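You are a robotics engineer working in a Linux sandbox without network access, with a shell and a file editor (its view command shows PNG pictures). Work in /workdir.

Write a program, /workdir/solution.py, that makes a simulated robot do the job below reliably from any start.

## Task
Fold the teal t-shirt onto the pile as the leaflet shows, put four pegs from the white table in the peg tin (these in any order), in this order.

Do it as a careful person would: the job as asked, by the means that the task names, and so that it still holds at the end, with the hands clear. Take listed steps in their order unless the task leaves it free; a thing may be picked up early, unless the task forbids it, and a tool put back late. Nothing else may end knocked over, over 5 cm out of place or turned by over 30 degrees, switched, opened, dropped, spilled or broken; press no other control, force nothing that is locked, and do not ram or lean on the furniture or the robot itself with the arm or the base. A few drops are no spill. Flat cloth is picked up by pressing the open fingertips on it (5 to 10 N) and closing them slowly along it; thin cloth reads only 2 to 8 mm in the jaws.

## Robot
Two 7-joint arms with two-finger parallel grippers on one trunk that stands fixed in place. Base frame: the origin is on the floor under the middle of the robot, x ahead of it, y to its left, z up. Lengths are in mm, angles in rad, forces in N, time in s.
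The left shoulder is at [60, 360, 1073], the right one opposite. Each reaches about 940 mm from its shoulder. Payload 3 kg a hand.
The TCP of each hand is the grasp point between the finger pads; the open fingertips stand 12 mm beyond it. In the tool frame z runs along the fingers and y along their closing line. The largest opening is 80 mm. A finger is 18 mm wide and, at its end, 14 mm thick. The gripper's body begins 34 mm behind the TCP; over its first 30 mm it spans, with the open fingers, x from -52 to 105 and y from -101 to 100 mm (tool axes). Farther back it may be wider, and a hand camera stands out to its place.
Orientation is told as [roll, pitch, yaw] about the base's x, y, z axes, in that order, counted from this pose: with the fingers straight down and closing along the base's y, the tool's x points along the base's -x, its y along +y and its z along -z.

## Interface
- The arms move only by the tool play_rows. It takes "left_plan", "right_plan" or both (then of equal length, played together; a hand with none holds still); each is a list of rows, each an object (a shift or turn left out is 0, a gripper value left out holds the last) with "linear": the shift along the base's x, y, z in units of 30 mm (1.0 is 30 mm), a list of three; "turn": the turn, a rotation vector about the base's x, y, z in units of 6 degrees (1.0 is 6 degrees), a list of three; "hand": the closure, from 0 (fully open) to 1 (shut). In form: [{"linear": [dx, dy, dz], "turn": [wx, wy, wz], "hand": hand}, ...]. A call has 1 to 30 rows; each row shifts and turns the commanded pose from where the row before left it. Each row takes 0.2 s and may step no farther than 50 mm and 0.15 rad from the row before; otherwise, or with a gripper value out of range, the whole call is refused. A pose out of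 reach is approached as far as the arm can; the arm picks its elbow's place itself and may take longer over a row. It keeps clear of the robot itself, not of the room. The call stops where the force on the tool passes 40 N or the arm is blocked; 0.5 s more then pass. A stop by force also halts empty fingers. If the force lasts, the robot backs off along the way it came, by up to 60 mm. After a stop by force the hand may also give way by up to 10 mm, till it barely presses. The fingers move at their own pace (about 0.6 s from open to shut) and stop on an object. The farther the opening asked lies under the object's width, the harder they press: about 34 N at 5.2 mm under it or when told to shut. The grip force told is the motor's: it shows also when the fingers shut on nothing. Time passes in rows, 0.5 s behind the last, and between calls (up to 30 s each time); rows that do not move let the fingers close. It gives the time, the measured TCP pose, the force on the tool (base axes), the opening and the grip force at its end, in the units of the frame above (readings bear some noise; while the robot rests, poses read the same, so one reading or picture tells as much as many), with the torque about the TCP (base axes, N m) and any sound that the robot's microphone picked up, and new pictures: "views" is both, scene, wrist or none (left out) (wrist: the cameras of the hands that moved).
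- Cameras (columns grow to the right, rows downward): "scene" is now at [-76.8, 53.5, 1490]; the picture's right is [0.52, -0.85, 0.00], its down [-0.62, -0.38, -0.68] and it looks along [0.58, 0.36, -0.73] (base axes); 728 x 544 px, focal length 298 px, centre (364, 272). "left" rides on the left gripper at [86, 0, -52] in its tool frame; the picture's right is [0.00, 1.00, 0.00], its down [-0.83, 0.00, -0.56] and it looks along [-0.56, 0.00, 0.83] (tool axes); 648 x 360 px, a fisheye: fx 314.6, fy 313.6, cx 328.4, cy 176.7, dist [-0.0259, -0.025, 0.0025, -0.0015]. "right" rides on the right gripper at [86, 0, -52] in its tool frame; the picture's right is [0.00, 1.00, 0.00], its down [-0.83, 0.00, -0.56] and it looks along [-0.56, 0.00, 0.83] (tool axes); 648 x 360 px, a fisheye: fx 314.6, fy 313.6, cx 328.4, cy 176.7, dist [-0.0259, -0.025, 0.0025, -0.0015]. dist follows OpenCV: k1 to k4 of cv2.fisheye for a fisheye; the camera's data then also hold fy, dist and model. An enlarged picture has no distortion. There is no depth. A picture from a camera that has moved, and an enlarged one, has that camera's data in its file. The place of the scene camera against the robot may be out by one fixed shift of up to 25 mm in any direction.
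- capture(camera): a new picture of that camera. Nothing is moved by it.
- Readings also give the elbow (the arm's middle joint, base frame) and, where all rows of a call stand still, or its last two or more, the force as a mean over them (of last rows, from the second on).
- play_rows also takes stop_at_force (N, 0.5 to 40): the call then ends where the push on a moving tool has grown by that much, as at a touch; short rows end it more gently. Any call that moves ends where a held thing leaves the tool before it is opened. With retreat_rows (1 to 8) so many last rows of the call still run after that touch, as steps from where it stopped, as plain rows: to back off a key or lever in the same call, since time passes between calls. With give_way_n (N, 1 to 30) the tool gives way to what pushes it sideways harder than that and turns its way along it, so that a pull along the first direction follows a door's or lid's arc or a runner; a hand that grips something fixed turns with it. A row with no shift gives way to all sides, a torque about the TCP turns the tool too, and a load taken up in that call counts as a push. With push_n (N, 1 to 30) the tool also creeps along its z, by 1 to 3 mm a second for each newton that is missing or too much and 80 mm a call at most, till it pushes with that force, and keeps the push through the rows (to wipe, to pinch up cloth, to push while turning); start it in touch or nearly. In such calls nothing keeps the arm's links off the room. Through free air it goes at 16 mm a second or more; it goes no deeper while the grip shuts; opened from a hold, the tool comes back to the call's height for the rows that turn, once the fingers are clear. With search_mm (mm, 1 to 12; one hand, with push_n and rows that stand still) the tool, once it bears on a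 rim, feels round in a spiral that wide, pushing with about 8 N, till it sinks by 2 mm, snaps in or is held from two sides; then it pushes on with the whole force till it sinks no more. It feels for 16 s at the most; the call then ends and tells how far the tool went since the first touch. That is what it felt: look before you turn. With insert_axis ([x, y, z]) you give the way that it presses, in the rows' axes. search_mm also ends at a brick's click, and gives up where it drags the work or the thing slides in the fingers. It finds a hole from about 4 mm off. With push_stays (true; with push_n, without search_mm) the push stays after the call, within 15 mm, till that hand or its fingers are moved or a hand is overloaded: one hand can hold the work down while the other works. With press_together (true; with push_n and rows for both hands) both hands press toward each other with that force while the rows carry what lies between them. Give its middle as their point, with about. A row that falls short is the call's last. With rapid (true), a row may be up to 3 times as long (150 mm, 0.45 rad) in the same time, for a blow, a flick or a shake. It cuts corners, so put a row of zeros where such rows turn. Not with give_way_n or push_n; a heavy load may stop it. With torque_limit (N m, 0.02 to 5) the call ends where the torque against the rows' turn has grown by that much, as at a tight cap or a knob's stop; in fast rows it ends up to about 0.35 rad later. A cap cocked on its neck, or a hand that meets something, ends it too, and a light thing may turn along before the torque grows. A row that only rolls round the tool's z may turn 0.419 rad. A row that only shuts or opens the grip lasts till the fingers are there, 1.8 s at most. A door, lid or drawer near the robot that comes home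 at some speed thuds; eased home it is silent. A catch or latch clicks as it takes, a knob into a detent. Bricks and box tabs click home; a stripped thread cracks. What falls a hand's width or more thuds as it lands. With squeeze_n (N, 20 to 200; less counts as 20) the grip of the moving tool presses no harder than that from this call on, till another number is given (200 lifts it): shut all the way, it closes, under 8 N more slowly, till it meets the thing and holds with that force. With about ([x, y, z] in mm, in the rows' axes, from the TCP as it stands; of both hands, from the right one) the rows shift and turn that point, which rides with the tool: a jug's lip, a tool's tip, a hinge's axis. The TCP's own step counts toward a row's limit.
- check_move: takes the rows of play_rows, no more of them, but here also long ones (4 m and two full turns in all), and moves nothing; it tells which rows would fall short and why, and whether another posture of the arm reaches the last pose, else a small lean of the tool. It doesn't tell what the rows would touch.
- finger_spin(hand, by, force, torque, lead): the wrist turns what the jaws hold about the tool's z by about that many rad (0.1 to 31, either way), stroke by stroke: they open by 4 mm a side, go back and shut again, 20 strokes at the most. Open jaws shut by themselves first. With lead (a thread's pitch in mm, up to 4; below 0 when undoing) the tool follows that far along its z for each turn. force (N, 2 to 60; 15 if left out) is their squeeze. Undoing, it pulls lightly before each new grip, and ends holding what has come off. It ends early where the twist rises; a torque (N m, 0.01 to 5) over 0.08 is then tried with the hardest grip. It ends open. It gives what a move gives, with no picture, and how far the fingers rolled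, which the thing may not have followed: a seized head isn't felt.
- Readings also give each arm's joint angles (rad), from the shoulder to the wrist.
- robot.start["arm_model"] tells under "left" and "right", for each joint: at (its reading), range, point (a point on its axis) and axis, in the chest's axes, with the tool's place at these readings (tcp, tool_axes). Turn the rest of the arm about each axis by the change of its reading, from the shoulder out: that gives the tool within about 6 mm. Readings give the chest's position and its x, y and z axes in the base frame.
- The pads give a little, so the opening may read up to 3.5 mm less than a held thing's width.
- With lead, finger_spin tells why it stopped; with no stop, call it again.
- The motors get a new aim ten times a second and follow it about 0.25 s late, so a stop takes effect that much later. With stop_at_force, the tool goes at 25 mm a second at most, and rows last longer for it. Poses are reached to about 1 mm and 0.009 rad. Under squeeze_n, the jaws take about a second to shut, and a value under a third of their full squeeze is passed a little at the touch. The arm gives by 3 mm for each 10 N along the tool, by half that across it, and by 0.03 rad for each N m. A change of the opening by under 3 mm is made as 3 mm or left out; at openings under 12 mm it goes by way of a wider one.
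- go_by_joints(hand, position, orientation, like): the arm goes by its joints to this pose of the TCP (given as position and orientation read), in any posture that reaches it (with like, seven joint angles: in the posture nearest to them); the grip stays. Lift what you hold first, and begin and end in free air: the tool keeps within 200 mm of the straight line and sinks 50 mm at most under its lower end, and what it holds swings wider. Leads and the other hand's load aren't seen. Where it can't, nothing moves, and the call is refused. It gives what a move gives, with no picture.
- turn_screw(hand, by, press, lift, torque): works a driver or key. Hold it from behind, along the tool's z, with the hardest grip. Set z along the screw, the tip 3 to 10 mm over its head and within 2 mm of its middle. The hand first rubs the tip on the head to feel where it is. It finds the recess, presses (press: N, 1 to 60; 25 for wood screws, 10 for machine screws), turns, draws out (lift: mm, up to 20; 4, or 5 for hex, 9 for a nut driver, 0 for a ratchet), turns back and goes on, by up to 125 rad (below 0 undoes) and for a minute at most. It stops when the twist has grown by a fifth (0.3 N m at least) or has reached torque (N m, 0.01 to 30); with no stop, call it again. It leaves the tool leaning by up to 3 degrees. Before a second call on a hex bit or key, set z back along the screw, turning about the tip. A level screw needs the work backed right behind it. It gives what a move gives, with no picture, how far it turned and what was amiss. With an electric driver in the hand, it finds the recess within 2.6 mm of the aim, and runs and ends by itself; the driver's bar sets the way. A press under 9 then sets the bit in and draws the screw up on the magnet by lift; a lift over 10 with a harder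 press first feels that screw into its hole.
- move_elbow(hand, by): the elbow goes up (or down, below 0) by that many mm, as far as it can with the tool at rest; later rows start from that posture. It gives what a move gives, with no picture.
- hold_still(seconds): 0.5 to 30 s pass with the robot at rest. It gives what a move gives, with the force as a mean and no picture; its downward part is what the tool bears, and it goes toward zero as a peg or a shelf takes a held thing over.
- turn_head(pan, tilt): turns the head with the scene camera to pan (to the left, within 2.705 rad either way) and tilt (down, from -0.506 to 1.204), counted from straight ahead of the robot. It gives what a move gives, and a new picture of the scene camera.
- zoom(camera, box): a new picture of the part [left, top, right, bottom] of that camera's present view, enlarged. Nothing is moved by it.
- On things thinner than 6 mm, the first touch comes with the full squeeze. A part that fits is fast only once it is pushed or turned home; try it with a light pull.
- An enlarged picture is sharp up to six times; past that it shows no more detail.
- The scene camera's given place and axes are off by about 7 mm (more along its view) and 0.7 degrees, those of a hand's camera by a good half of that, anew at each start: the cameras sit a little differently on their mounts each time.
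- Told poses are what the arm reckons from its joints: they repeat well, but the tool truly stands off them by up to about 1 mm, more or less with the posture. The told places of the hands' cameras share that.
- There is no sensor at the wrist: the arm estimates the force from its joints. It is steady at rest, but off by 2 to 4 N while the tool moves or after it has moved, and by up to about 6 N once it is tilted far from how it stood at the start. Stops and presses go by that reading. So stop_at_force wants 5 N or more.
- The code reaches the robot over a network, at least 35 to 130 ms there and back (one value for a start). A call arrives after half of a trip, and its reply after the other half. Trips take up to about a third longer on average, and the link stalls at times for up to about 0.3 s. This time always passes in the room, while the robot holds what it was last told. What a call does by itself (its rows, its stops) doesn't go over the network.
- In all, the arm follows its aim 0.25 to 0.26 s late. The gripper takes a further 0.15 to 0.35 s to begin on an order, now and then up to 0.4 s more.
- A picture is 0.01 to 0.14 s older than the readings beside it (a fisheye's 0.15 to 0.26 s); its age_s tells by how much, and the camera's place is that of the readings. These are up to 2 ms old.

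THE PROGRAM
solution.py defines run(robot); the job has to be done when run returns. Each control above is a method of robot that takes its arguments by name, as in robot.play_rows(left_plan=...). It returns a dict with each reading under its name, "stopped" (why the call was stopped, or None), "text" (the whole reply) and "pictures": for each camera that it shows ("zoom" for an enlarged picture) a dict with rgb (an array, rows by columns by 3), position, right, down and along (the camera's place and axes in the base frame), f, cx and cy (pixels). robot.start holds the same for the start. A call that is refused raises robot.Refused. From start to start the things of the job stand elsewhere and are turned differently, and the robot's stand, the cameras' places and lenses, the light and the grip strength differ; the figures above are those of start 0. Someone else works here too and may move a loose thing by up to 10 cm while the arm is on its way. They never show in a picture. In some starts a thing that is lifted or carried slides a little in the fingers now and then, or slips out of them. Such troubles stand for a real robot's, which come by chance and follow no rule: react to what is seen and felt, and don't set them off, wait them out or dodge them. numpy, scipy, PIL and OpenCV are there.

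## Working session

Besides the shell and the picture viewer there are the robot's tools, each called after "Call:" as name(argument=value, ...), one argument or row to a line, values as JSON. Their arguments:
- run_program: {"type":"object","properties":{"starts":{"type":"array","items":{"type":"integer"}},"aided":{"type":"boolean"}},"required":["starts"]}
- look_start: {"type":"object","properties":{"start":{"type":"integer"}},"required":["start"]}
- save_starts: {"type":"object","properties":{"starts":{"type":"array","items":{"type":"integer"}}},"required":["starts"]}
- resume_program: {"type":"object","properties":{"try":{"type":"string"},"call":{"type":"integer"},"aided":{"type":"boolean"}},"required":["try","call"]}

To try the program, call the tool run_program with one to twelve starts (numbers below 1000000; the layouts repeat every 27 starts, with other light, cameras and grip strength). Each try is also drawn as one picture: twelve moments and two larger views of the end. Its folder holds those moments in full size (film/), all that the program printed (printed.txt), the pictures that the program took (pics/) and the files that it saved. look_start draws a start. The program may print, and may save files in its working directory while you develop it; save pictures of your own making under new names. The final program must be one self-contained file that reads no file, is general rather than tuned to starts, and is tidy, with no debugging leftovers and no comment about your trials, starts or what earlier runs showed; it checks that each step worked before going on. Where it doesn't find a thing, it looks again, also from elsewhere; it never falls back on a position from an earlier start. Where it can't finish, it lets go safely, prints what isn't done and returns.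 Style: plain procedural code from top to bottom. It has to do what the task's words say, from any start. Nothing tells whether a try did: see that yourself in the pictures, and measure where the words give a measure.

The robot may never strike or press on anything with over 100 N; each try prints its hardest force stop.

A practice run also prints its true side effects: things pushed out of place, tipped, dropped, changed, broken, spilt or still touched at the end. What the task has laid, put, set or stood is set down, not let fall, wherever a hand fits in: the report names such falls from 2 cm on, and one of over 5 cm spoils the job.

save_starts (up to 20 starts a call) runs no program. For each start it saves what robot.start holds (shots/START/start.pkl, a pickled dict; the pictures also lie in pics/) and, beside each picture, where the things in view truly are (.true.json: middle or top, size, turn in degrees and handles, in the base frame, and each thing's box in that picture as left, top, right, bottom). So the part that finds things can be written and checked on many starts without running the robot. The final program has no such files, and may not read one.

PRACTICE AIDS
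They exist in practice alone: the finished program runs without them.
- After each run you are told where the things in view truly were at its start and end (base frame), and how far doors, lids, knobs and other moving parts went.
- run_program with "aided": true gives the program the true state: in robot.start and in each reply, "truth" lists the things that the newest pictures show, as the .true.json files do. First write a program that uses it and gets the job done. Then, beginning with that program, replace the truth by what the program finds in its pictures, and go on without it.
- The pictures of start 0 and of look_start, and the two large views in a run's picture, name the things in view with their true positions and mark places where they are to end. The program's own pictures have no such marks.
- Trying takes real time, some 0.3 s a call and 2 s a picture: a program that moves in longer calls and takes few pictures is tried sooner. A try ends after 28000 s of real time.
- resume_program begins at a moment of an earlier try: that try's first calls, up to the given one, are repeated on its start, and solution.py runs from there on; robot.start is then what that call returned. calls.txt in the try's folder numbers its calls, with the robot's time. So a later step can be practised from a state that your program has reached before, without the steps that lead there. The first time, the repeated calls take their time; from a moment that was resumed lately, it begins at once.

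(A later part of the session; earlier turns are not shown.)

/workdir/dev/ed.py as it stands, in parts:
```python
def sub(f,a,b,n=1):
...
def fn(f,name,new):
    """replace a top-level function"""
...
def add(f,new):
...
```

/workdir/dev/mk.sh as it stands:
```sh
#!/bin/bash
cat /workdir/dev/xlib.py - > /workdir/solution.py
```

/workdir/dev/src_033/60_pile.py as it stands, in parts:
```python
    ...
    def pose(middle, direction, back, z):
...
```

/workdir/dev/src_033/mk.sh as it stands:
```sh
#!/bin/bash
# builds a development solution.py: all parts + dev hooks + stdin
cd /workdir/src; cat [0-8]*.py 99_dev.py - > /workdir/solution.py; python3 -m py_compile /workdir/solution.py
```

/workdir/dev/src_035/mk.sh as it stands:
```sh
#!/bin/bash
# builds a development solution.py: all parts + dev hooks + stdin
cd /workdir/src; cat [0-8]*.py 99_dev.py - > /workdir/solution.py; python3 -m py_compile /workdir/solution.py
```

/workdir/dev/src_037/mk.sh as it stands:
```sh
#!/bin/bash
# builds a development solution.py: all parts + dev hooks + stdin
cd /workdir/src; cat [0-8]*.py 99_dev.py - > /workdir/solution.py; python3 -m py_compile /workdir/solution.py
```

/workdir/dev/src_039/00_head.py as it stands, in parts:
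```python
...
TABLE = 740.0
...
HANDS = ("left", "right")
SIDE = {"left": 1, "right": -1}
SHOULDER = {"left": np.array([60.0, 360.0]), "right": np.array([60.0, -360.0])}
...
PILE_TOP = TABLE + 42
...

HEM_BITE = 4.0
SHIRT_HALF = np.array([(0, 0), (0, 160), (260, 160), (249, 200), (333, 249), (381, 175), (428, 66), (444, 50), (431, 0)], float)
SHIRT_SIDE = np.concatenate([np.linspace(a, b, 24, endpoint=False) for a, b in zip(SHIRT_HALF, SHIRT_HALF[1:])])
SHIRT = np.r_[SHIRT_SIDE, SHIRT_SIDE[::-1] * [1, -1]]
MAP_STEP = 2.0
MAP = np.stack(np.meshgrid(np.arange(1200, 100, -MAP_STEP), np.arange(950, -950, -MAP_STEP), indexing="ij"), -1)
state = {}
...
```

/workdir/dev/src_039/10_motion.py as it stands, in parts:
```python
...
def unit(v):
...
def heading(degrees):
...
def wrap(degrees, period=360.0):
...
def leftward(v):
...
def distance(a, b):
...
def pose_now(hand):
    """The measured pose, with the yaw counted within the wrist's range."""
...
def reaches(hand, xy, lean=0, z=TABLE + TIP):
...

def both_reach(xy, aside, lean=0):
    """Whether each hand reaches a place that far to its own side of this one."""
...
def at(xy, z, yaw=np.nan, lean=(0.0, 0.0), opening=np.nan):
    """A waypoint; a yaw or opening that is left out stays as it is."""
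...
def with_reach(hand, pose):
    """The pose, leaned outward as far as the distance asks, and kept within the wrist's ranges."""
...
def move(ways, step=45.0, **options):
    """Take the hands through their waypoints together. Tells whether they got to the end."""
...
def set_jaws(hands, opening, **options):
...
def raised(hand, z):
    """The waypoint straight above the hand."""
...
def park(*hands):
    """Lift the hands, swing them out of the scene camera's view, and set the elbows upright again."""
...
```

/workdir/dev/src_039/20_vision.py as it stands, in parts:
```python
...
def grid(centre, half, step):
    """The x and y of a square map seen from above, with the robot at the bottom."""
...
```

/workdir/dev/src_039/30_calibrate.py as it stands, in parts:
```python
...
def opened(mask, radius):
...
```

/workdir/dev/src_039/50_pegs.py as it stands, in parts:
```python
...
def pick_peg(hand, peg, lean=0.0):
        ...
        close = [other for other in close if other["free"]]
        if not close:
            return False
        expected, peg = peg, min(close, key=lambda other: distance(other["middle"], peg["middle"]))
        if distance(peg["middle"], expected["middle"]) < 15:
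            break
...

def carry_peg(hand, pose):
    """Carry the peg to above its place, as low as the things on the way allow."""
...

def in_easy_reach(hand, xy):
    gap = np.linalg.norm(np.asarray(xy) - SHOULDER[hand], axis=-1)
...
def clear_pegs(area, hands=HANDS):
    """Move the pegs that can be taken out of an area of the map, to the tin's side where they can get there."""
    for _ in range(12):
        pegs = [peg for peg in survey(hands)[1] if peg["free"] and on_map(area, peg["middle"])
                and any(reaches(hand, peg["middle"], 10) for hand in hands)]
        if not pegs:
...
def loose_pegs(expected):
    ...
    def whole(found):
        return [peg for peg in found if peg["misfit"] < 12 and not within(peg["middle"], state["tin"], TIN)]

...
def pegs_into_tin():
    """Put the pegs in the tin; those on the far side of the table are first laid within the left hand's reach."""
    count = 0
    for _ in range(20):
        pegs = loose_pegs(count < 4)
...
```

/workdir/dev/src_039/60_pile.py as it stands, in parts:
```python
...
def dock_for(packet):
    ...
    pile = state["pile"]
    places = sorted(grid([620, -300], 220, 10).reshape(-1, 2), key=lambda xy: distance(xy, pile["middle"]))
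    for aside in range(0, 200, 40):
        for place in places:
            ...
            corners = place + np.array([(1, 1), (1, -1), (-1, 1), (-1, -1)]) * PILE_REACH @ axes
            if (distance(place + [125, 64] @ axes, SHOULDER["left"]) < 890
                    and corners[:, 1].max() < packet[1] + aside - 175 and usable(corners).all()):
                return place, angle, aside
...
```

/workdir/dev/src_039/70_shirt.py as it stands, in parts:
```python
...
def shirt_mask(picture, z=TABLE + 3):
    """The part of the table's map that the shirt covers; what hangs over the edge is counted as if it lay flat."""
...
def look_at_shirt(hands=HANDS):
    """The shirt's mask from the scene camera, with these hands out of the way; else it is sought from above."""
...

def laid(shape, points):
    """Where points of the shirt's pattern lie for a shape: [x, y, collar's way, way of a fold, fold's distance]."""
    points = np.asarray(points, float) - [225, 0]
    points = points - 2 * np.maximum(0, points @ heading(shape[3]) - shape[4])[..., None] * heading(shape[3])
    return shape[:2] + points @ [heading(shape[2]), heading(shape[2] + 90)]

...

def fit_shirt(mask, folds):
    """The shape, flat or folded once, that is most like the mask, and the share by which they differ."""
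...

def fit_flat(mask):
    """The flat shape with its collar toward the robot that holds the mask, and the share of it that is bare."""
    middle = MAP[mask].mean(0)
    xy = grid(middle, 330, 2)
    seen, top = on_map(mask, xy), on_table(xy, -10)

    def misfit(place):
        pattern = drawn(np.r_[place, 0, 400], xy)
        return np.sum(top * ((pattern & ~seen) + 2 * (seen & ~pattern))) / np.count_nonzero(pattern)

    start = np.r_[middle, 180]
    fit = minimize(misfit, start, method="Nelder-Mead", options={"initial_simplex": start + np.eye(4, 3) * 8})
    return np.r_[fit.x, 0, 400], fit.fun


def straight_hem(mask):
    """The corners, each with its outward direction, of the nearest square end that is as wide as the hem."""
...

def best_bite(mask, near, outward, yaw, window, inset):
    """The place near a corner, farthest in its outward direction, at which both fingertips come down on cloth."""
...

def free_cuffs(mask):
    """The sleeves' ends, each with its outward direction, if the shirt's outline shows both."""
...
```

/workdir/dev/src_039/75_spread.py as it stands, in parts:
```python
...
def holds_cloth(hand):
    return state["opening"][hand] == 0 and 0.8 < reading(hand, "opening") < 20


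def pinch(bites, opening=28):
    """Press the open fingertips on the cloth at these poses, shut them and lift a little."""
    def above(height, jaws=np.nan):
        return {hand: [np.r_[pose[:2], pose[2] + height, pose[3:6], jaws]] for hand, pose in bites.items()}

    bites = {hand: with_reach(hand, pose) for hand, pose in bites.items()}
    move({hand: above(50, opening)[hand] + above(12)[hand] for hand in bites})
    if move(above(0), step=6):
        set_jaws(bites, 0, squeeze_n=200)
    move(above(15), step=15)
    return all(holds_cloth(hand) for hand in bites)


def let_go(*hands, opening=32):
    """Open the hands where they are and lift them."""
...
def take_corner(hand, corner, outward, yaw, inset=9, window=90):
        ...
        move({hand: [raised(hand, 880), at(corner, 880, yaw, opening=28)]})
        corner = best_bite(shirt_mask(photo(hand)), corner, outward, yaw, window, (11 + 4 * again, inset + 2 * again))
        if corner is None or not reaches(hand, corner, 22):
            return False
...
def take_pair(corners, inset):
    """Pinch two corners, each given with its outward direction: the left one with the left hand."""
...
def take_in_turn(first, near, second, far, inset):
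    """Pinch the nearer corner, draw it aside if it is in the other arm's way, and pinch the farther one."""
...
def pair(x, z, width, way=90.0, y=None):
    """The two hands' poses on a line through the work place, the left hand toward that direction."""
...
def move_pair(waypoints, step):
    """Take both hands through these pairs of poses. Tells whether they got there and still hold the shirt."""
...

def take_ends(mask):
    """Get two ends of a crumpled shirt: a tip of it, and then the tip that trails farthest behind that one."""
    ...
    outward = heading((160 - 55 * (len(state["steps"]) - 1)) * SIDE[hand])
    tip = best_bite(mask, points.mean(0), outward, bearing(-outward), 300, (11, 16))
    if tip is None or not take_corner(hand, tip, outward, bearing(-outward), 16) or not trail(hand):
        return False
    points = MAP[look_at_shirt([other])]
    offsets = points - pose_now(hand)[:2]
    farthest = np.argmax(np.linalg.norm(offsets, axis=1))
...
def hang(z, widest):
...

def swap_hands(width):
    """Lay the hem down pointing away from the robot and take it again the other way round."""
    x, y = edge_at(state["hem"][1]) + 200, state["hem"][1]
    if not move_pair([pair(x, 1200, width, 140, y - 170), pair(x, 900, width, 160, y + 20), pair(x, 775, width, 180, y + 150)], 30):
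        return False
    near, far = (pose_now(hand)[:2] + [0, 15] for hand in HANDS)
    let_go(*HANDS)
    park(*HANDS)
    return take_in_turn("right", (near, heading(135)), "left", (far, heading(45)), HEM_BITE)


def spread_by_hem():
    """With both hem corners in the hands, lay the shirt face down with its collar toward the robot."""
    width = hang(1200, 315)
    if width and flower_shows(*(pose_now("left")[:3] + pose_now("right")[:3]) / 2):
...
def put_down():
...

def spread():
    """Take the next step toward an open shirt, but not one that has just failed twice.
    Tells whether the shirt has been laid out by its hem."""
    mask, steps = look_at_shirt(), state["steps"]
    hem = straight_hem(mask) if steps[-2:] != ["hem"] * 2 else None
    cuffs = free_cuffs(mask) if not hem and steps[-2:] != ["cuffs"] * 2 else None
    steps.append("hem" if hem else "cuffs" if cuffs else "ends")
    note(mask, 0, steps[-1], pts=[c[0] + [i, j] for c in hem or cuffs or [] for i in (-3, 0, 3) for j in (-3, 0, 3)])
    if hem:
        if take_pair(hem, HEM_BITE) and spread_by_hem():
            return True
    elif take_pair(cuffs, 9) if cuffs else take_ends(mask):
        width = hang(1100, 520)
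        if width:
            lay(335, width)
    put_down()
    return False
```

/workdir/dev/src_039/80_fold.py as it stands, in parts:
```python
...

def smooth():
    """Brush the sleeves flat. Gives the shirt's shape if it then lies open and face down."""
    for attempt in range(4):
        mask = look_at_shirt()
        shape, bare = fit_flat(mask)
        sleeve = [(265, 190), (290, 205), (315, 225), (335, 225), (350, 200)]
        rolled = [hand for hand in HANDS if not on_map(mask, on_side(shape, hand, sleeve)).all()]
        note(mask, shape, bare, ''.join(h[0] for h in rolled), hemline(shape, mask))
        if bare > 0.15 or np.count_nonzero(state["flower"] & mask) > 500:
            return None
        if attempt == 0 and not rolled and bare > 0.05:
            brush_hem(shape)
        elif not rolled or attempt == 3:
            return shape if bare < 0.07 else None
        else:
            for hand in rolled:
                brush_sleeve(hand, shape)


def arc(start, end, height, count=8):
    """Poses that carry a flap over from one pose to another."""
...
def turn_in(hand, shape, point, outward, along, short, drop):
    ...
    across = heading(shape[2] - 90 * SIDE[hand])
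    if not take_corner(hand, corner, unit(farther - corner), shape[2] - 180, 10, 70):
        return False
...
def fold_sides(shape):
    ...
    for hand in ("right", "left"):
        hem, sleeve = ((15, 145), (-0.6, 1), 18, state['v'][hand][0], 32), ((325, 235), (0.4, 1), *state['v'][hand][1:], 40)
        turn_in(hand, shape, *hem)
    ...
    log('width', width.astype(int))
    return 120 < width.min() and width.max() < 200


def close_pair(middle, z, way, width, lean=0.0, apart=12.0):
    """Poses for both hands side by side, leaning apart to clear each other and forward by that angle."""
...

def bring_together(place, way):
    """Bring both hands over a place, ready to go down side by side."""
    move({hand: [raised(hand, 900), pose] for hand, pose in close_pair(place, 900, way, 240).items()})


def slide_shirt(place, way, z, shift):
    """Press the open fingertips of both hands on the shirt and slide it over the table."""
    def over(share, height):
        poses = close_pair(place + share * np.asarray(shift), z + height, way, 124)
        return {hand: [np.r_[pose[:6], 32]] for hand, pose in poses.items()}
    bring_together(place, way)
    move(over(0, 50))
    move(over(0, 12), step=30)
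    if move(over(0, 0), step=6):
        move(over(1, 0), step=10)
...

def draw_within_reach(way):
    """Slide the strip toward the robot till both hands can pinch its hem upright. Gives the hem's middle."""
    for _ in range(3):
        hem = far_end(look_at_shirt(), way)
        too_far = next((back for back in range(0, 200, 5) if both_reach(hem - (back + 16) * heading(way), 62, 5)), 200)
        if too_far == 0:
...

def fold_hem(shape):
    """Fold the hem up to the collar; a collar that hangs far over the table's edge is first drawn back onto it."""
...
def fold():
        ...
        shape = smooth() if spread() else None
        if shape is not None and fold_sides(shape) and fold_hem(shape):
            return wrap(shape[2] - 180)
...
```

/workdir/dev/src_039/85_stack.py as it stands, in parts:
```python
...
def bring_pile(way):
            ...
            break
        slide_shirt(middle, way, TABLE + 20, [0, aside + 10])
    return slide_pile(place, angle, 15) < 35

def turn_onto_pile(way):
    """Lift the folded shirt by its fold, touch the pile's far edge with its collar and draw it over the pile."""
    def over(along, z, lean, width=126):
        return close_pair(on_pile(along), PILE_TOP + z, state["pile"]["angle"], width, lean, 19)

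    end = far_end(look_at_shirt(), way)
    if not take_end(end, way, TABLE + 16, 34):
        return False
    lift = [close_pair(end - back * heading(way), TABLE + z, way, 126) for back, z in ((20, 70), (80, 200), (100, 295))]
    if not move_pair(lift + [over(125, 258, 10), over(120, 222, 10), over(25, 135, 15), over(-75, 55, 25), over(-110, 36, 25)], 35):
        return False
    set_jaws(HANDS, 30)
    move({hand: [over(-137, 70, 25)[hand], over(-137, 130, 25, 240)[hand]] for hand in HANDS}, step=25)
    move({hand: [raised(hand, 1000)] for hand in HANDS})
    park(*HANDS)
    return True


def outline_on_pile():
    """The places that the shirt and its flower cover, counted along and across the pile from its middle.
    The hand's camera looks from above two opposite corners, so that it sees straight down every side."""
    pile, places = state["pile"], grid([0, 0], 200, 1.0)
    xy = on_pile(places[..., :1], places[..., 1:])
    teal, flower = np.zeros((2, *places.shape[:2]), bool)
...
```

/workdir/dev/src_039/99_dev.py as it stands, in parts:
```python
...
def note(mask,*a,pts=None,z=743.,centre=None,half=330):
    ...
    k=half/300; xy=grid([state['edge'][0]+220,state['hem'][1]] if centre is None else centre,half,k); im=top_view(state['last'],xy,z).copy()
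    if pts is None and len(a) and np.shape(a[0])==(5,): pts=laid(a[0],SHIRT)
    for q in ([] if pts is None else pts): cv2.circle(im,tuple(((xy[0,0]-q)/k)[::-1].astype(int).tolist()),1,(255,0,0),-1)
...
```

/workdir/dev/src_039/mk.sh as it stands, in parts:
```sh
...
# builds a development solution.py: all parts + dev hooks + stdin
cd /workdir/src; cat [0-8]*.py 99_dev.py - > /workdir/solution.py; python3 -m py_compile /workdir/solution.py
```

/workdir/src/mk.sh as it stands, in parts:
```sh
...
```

View /tmp/t.png

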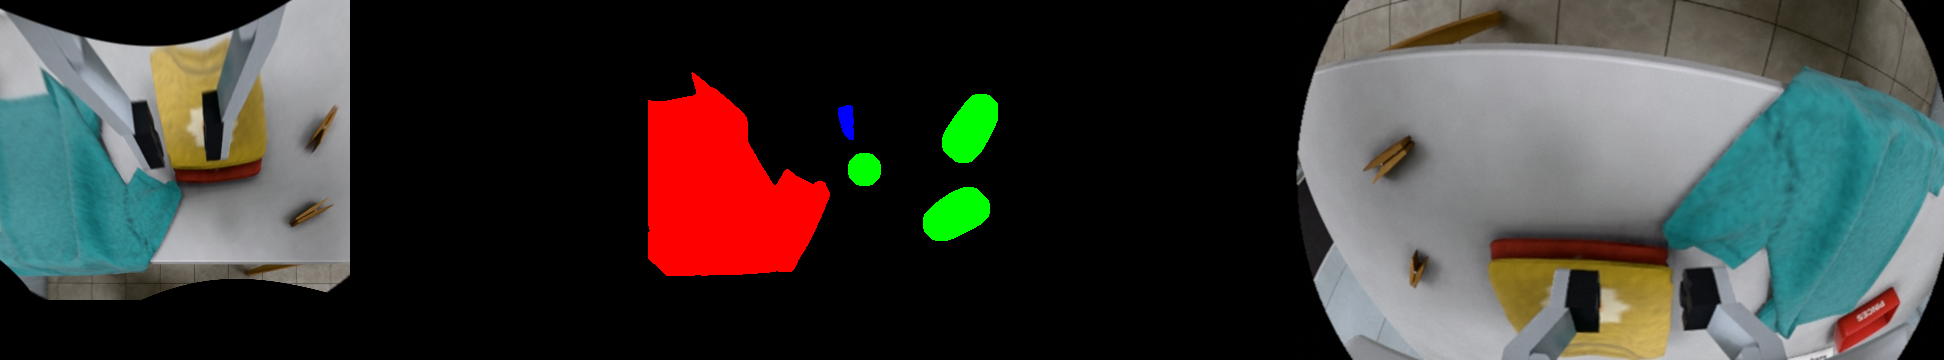

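```bash
cd /workdir/dev; python3 - <<'E'
from ed import *
# ---- head
sub('00_head.py','HEM_BITE = 4.0\n','HEM_BITE = 4.0\nPAIR_GAP = 140.0\n')
# ---- shirt
fn('70_shirt.py','laid','''
def laid(shape, points):
    """Where points of the shirt's pattern lie for a shape: [x, y, collar's direction]."""
    return shape[:2] + (np.asarray(points, float) - [225, 0]) @ [heading(shape[2]), heading(shape[2] + 90)]
''')
fn('70_shirt.py','drawn','')
fn('70_shirt.py','fit_shirt','')
fn('70_shirt.py','fit_flat','''
def fit_flat(mask):
    """The flat shape with its collar toward the robot that holds the mask, and the share of it that is bare."""
    middle = MAP[mask].mean(0)
    xy = grid(middle, 330, 2)
    seen, top = on_map(mask, xy), on_table(xy, -10)

    def misfit(shape):
        corners = ((xy[0, 0] - laid(shape, SHIRT))[:, ::-1] * 8).astype(np.int32)
        pattern = cv2.fillPoly(np.zeros(seen.shape, np.uint8), [corners], 1, shift=4) > 0
        return np.sum(top * ((pattern & ~seen) + 2 * (seen & ~pattern))) / np.count_nonzero(pattern)

    start = np.r_[middle, 180]
    fit = minimize(misfit, start, method="Nelder-Mead", options={"initial_simplex": start + np.eye(4, 3) * 8})
    return fit.x, fit.fun
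''')
fn('70_shirt.py','free_cuffs','''
def free_tips(mask):
    """Of a shirt laid out by two corners: the tip that hung lowest and the corner farther from it, with their outward directions."""
    points = MAP[opened(mask, 4)]
    if len(points) * MAP_STEP ** 2 < 70000:
        return None
    held = np.array([points[np.argmax(points @ heading(way))] for way in (50, -50)])
    lengths = np.linalg.norm(points[:, None] - held, axis=2)
    tip = points[np.argmax(lengths.sum(1))]
    corner = max(held, key=lambda place: distance(place, tip))
    if not on_table(tip, -10):
        return None
    return [(tip, unit(unit(tip - held[0]) + unit(tip - held[1]))), (corner, unit(corner - points.mean(0)))]
''')
fn('70_shirt.py','best_bite','''
def best_bite(hand, mask, near, outward, yaw, window, inset):
    """The place near a corner, farthest in its outward direction, at which both fingertips come down on cloth."""
    xy = grid(near, window, 2.0).reshape(-1, 2)
    fits = (np.linalg.norm(xy - near, axis=1) < window) & (on_map(state["peg_gap"], xy) > 32) & on_table(xy, 12)
    fits &= in_reach(hand, xy, 280, 850)
    for offset in np.array([(0, 0), (1, 0), (-1, 0), (0, 1), (0, -1)]) * inset:
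        fits &= on_map(mask, xy + offset @ [heading(yaw), heading(yaw + 90)])
    return xy[fits][np.argmax(xy[fits] @ outward)] if fits.any() else None
''')
fn('50_pegs.py','in_easy_reach','')
sub('50_pegs.py','in_easy_reach','in_reach',0)
sub('10_motion.py','def both_reach(','''def in_reach(hand, xy, nearest=330, farthest=785):
    """Which of these places on the table a hand gets to with ease."""
    gap = np.linalg.norm(np.asarray(xy) - SHOULDER[hand], axis=-1)
    return (gap > nearest) & (gap < farthest)


def both_reach(''')
# ---- pegs
sub('50_pegs.py','''        if not close:
            return False
''','''        if not close:
            state["passed_over"].append(peg["middle"])
            return False
''')
sub('50_pegs.py','''    for _ in range(12):
        pegs = [peg for peg in survey(hands)[1] if peg["free"] and on_map(area, peg["middle"])
''','''    state["passed_over"] = []
    for _ in range(12):
        pegs = [peg for peg in survey(hands)[1] if peg["free"] and worth_a_try(peg) and on_map(area, peg["middle"])
''')
sub('50_pegs.py','def carry_peg(','''def worth_a_try(peg):
    """Whether the hand's camera has not already looked twice in vain for this peg."""
    return sum(distance(peg["middle"], place) < 20 for place in state["passed_over"]) < 2


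def carry_peg(''')
sub('50_pegs.py','if peg["misfit"] < 12 and not within(','if peg["misfit"] < 12 and worth_a_try(peg) and not within(')
sub('50_pegs.py','''    count = 0
    for _ in range(20):''','''    count, state["passed_over"] = 0, []
    for _ in range(20):''')
# ---- spread
sub('75_spread.py','"opening") < 20','"opening") < 12')
fn('75_spread.py','pinch','''
def pinch(bites, opening=28):
    """Press the open fingertips on the cloth at these poses, shut them and lift a little."""
    def above(height, jaws=np.nan):
        return {hand: [np.r_[pose[:2], pose[2] + height, pose[3:6], jaws]] for hand, pose in bites.items()}

    bites = {hand: with_reach(hand, pose) for hand, pose in bites.items()}
    move({hand: above(70, opening)[hand] + above(32)[hand] for hand in bites})
    if move(above(0), step=6, stop_at_force=25):
        set_jaws(bites, 0, squeeze_n=200)
    move(above(15), step=15)
    return all(holds_cloth(hand) for hand in bites)
''')
sub('75_spread.py','''best_bite(shirt_mask(photo(hand)), corner, outward, yaw, window, (11 + 4 * again, inset + 2 * again))
        if corner is None or not reaches(hand, corner, 22):''','''best_bite(hand, shirt_mask(photo(hand)), corner, outward, yaw, window, (11 + 4 * again, inset + 2 * again))
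        if corner is None:''')
sub('75_spread.py','tip = best_bite(mask, points.mean(0)','tip = best_bite(hand, mask, points.mean(0)')
sub('75_spread.py','''    points = MAP[look_at_shirt([other])]
    offsets''','''    points = MAP[look_at_shirt([other]) & on_table(MAP) & in_reach(other, MAP, 280, 860)]
    if not len(points):
        return False
    offsets''')
fn('75_spread.py','swap_hands','''
def swap_hands(width):
    """Lay the hem down pointing away from the robot and take it again the other way round."""
    edge = edge_at(state["hem"][1])
    length = min(width, 775 - edge - 45)
    x = min(edge + 200, 775 - length / 2)
    y = next(y for y in np.arange(state["hem"][1] + 150, -400, -10) if reaches("right", [x + length / 2, y], 18))
    if not move_pair([pair(x, 1250, length, 140, y - 300), pair(x, 900, length, 160, y - 130), pair(x, 775, length, 180, y)], 30):
        return False
    near, far = (pose_now(hand)[:2] + [0, 15] for hand in HANDS)
    let_go(*HANDS)
    park(*HANDS)
    return take_in_turn("right", (near, heading(135)), "left", (far, heading(45)), HEM_BITE)
''')
fn('75_spread.py','spread','''
def spread():
    """Take the next step toward an open shirt, but no step three times running.
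    Tells whether the shirt has been laid out by its hem."""
    mask, steps = look_at_shirt(), state["steps"]
    hem = straight_hem(mask) if steps[-2:] != ["hem"] * 2 else None
    tips = free_tips(mask) if not hem and steps[-2:] != ["tips"] * 2 else None
    steps.append("hem" if hem else "tips" if tips else "ends")
    note(mask, 0, steps[-1], pts=[c[0] + [i, j] for c in hem or tips or [] for i in (-3, 0, 3) for j in (-3, 0, 3)])
    if hem:
        if take_pair(hem, HEM_BITE) and spread_by_hem():
            return True
    elif take_pair(tips, 9) if tips else take_ends(mask):
        width = hang(1100, 520)
        if width:
            lay(335, width)
    put_down()
    return False
''')
# ---- fold
fn('80_fold.py','smooth','''
def smooth():
    """Brush the hem and the sleeves flat. Gives the shirt's shape if it then lies open and face down."""
    for attempt in range(4):
        mask = look_at_shirt()
        shape, bare = fit_flat(mask)
        sleeve = [(265, 190), (290, 205), (315, 225), (335, 225), (350, 200)]
        rolled = [hand for hand in HANDS if not on_map(mask, on_side(shape, hand, sleeve)).all()]
        note(mask, shape, 100 * bare, ''.join(h[0] for h in rolled), hemline(shape, mask))
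        if bare > 0.17 or np.count_nonzero(state["flower"] & mask) > 500:
            return None
        if attempt == 0 and bare > 0.045:
            brush_hem(shape)
        elif rolled and attempt < 3:
            for hand in rolled:
                brush_sleeve(hand, shape)
        else:
            body = laid(shape, [(along, across) for along in (18, 120, 240) for across in (-140, 0, 140)])
            return shape if bare < 0.1 and on_map(mask, body).all() else None
''')
sub('80_fold.py','shape[2] - 180, 10, 70)','shape[2] - 180, 10, 110)')
sub('80_fold.py','''hem, sleeve = ((15, 145), (-0.6, 1), 18, state['v'][hand][0], 32), ((325, 235), (0.4, 1), *state['v'][hand][1:], 40)''','''hem, sleeve = ((15, 145), (-0.6, 1), 12, 8, 32), ((320, 225), (0.4, 1), 330, 2, 40)''')
sub('80_fold.py','return 120 < width.min() and width.max() < 200','return 145 < width.min() and width.max() < 204')
fn('80_fold.py','close_pair','''
def close_pair(middle, z, way, lean=0.0, apart=12.0, gap=PAIR_GAP):
    """Poses for both hands side by side, leaning forward by that angle, and apart to clear each other."""
    return {hand: at(middle + SIDE[hand] * gap / 2 * heading(way + 90), z, way - 90 * SIDE[hand],
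                     lean * heading(way) - apart * SIDE[hand] * heading(way + 90)) for hand in HANDS}
''')
fn('80_fold.py','far_end','''
def end_of(mask, way, aside=55):
    """The middle of the folded shirt's end that faces this way, with its edge read that far to either side."""
    axes = np.array([heading(way), heading(way + 90)])
    points = MAP[mask] @ axes.T
    across = np.percentile(points[np.abs(points[:, 0] - points[:, 0].max() + 50) < 20, 1], [0.5, 99.5]).mean()
    ends = [points[np.abs(points[:, 1] - across - offset) < 6, 0].max(initial=-np.inf) for offset in (-aside, aside)]
    return np.array([max(min(ends), points[:, 0].max() - 30), across]) @ axes
''')
fn('80_fold.py','bring_together','''
def bring_together(place, way):
    """Bring both hands over a place, ready to go down side by side."""
    move({hand: [raised(hand, 900), pose] for hand, pose in close_pair(place, 900, way, gap=240).items()})
    move({hand: [pose] for hand, pose in close_pair(place, 850, way).items()}, step=15)
''')
sub('80_fold.py','z + height, way, 124)','z + height, way)')
sub('80_fold.py','''    move(over(0, 50))
    move(over(0, 12), step=30)
    if move(over(0, 0), step=6):''','''    move(over(0, 30), step=30)
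    if move(over(0, 0), step=6, stop_at_force=25):''')
fn('80_fold.py','take_end','''
def take_end(places, way, z, opening, lean=0.0):
    """Pinch an end of the folded shirt with both hands side by side, at the first of these places that gives a hold."""
    for place in places:
        bring_together(place, way)
        if pinch(close_pair(place, z, way, lean), opening):
            return True
        let_go(*HANDS, opening=opening)
    return False
''')
sub('80_fold.py','hem = far_end(look_at_shirt(), way)','hem = end_of(look_at_shirt(), way)')
sub('80_fold.py','heading(way), 62, 5))','heading(way), PAIR_GAP / 2, 5))')
fn('80_fold.py','fold_hem','''
def fold_hem(way):
    """Fold the hem up to the collar, first lifting it high enough to draw the collar well onto the table."""
    along, hem = heading(way), draw_within_reach(way)
    if not take_end([hem - depth * along for depth in (16, 24, 30)], way, TABLE + 14, 28):
        return False
    overhang = edge_at(hem[1]) - (hem - 444 * along)[0]
    height = np.clip(85 + overhang / 0.85, 70, 260)
    if not move_pair([close_pair(hem, TABLE + z, way, 15) for z in (60, height)], 25):
        return False
    mask = shirt_mask(scene_photo(hem - 260 * along, 240))
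    collar = end_of(mask, way + 180) if mask.any() else hem - 444 * along
    note(mask, 0, overhang, collar[0] - edge_at(collar[1]), pts=[collar])
    starts, ends = close_pair(collar + 428 * along, TABLE + 29, way), close_pair(collar + state['v']['land'] * along, TABLE + 50, way, 20)
    arcs = [dict(zip(HANDS, poses)) for poses in zip(*(arc(starts[hand], ends[hand], 135, 10) for hand in HANDS))]
    held = move_pair([poses for poses in arcs if (hem - poses["left"][:2]) @ along > 40], 25)
    let_go(*HANDS, opening=34)
    mask = look_at_shirt()
    points = MAP[mask] @ np.array([along, leftward(along)]).T
    length, width = np.ptp(np.percentile(points, [1, 99], axis=0), axis=0)
    note(mask, 0, length, width, MAP[mask][:, 0].min() - edge_at(hem[1]))
    return held and 195 < length < 255 and 150 < width < 205
''')
sub('80_fold.py','fold_sides(shape) and fold_hem(shape):','fold_sides(shape) and fold_hem(wrap(shape[2] - 180)):')
# ---- stack
fn('85_stack.py','turn_onto_pile','''
def turn_onto_pile(way):
    """Lift the folded shirt by its collar end, stand its fold on the pile's near edge and lay it over the pile."""
    def over(along, z, lean, gap=PAIR_GAP):
        return close_pair(on_pile(along), PILE_TOP + z, state["pile"]["angle"], lean, 17, gap)

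    v = state['v']
    end = end_of(look_at_shirt(), way + 180, PAIR_GAP / 2)
    note(np.zeros(1, bool), 0, pts=[end + d * heading(way) + s * 70 * heading(way + 90) for s in (-1, 1) for d in (v['depth'] - v['open'] / 2, v['depth'] + v['open'] / 2)], centre=end + [100, 0], half=170)
    if not take_end([end + (v['depth'] + more) * heading(way) for more in (0, 6, 12)], way, TABLE + 15, v['open'], 4):
        return False
    lift = [close_pair(end + on * heading(way), TABLE + z, way) for on, z in ((25, 70), (85, 190), (110, 300))]
    if not move_pair(lift + [over(-112, 255, 0)], 35):
        return False
    hanging()
    if not move_pair([over(-110, 205, 0), over(-20, 140, 0), over(65, 62, 0), over(v['last'], 40, 0)], 30):
        return False
    set_jaws(HANDS, 44)
    move({hand: [over(v['last'] + 8, v['brush'], 4)[hand], over(v['last'] + 58, v['brush'], 8)[hand]] for hand in HANDS}, step=12)
    move({hand: [over(v['last'] + 58, 130, 8, 240)[hand], np.r_[over(v['last'] + 58, 220, 8, 240)[hand]]] for hand in HANDS}, step=30)
    park(*HANDS)
    return True
''')
sub('60_pile.py','''(distance(place + [125, 64] @ axes, SHOULDER["left"]) < 890
                    and corners[:, 1].max() < packet[1] + aside - 175''','''(distance(place + [145, PAIR_GAP / 2] @ axes, SHOULDER["left"]) < 872
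                    and corners[:, 1].max() < packet[1] + aside - 185''')
sub('60_pile.py','grid([620, -300], 220, 10)','grid([620, -260], 260, 10)')
sub('60_pile.py','range(0, 200, 40)','range(0, 280, 30)')
sub('85_stack.py','slide_shirt(middle, way, TABLE + 20, [0, aside + 10])','slide_shirt(middle, way, TABLE + 20, [0, aside + 10])')
sub('99_dev.py','np.shape(a[0])==(5,)','np.shape(a[0])==(3,)')
add('99_dev.py','''
def hanging():
    p=(pose_now('left')+pose_now('right'))/2; pic=scene_photo(p,190,p[2]-120); state['k']=state.get('k',0)+1
    t=truth('teal t-shirt'); log('HANG',state['k'],t[0]['own_corners'] if t else None)
    cv2.imwrite('note%02d.jpg'%state['k'],cv2.resize(pic['rgb'],(600,600))[...,::-1])
''')
E
cat > /tmp/run_full.py <<'E'
def setup(robot):
    k=ident(robot)
    state['v']=dict(spreads=6,allowed=(np.inf,),land=34,last=88,brush=28,**[dict(open=34,depth=16),dict(open=44,depth=18),dict(open=54,depth=20)][k%3]); log(k,state['v'])
E
cd ../src; ./mk.sh < /tmp/run_full.py; cd ../dev; python3 names.py; python3 t_wp.py $(seq 0 26) 2>&1 | cut -c1-150
```

```text
unused ['run']
1 edge 388.0 1 hem [803.  10.] room 46.0 pile [ 652. -351.] -9.0 dock [ 570. -280.] -1 0
3 edge 440.0 1 hem [805.   0.] room 62.0 pile [ 658. -404.] -14.0 dock [ 570. -270.] -2 30
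4 edge 382.0 -1 hem [777.   0.] room 20.0 pile [ 606. -457.] -1.0 dock [ 510. -360.] 5 0
5 edge 399.0 0 hem [804.   0.] room 62.0 pile [ 695. -374.] -21.0 dock [ 530. -300.] -7 0
7 edge 380.0 1 hem [775.   0.] room 22.0 pile [ 665. -319.] 16.0 dock [ 600. -310.] 16 0
11 edge 371.0 0 hem [776.   0.] room 20.0 pile [ 702. -484.] 27.0 dock [ 590. -370.] 27 0
14 edge 368.0 0 hem [753.   0.] room 20.0 pile [ 768. -334.] 2.0 dock [ 580. -290.] 5 0
16 edge 386.0 0 hem [746.   0.] room 18.0 pile [ 668. -457.] 28.0 dock [ 590. -370.] 28 0
17 edge 425.0 0 hem [790.   0.] room 20.0 pile [ 620. -522.] 13.0 dock [ 560. -340.] 13 0
18 edge 383.0 0 hem [733.   0.] room 19.0 pile [ 734. -321.] -4.0 dock [ 580. -290.] 5 0
19 edge 382.0 0 hem [773.  40.] room 20.0 pile [ 746. -283.] -31.0 dock [ 530. -270.] -14 0
21 edge 383.0 0 hem [733.   0.] room 20.0 pile [ 595. -378.] -7.0 dock [ 530. -320.] 0 0
22 edge 477.0 0 hem [827.   0.] room 20.0 pile [ 668. -390.] -8.0 dock [ 600. -260.] 3 30
23 edge 527.0 0 hem [867.   0.] room 18.0 pile [ 752. -541.] 8.0 dock [ 660. -200.] 8 120
26 edge 433.0 0 hem [808.   0.] room 42.0 pile [ 632. -334.] 27.0 dock [ 620. -330.] 27 0
```

View /tmp/t.png

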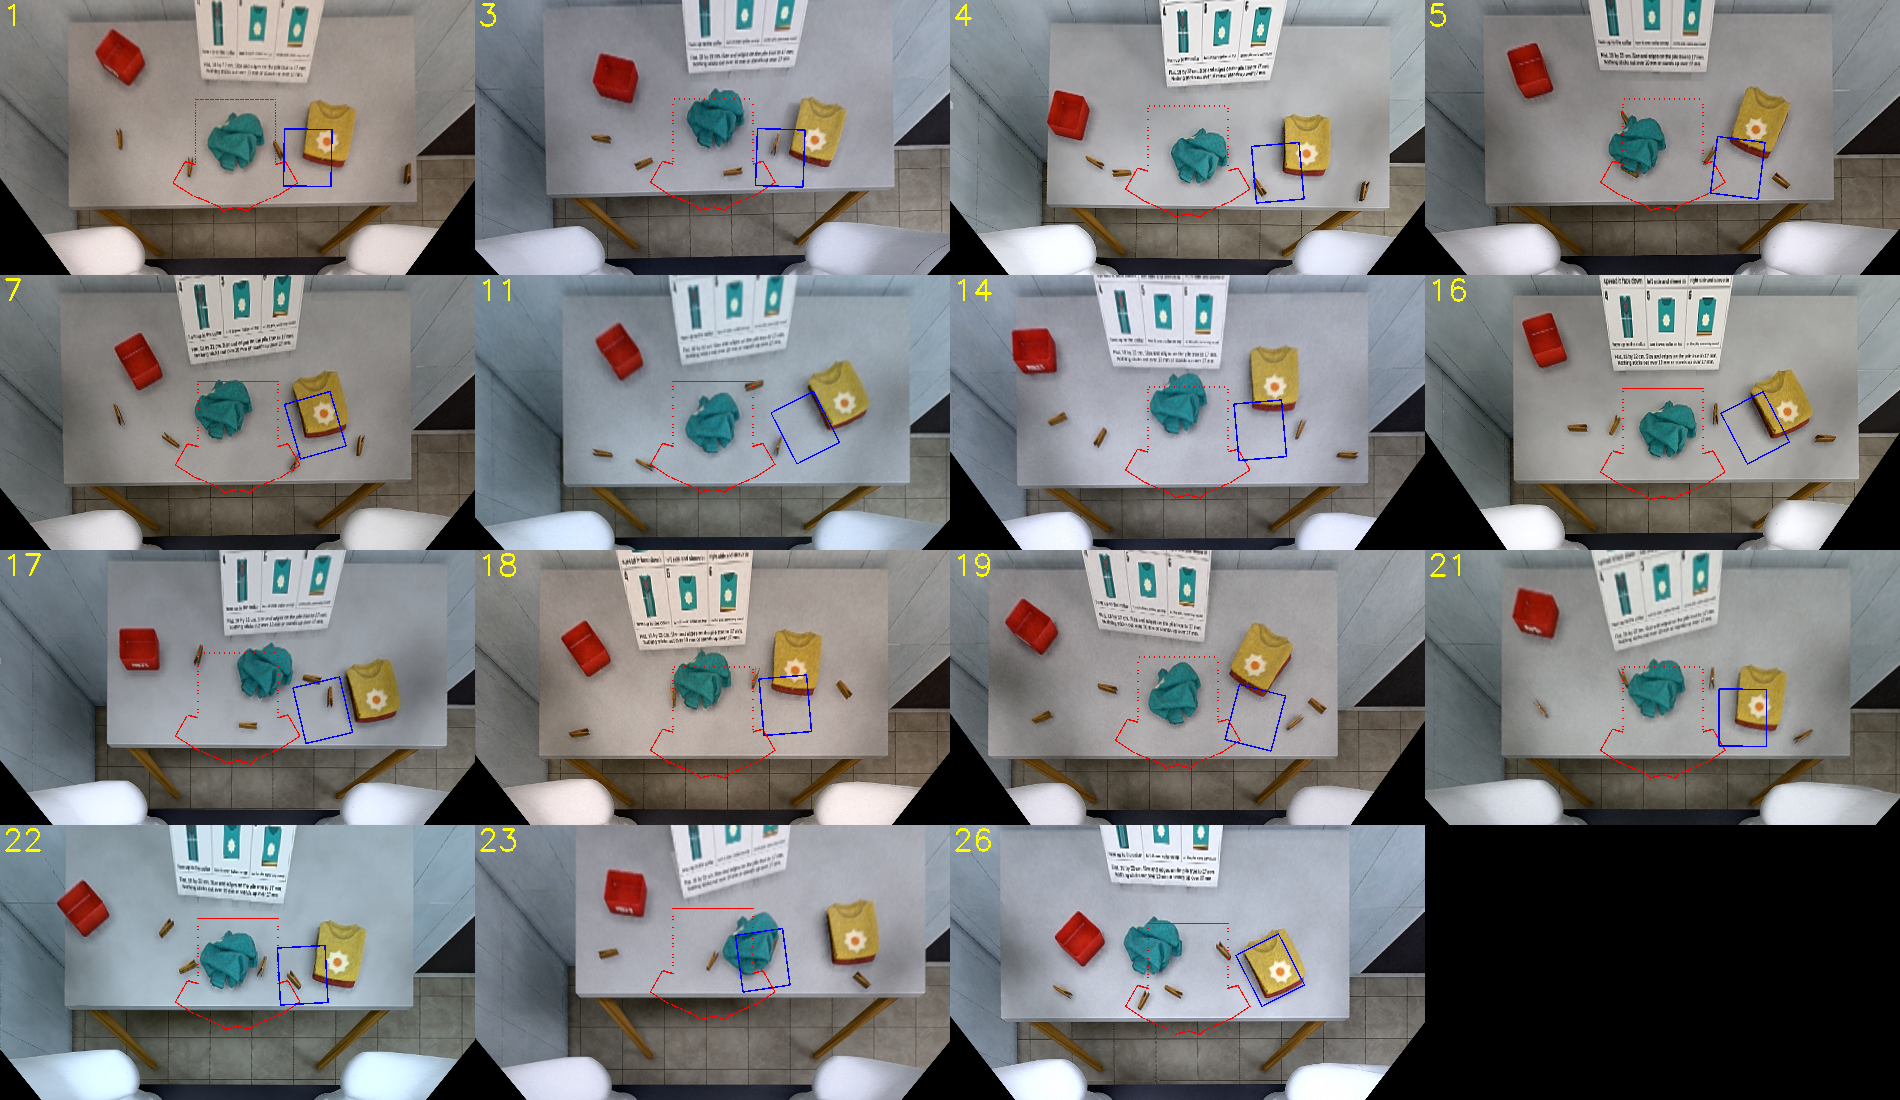

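```bash
cd /workdir/src; cat >> /tmp/run_full.py <<'E'
def pegs_into_tin(): pass
E
./mk.sh < /tmp/run_full.py
```

```text
(no output)
```

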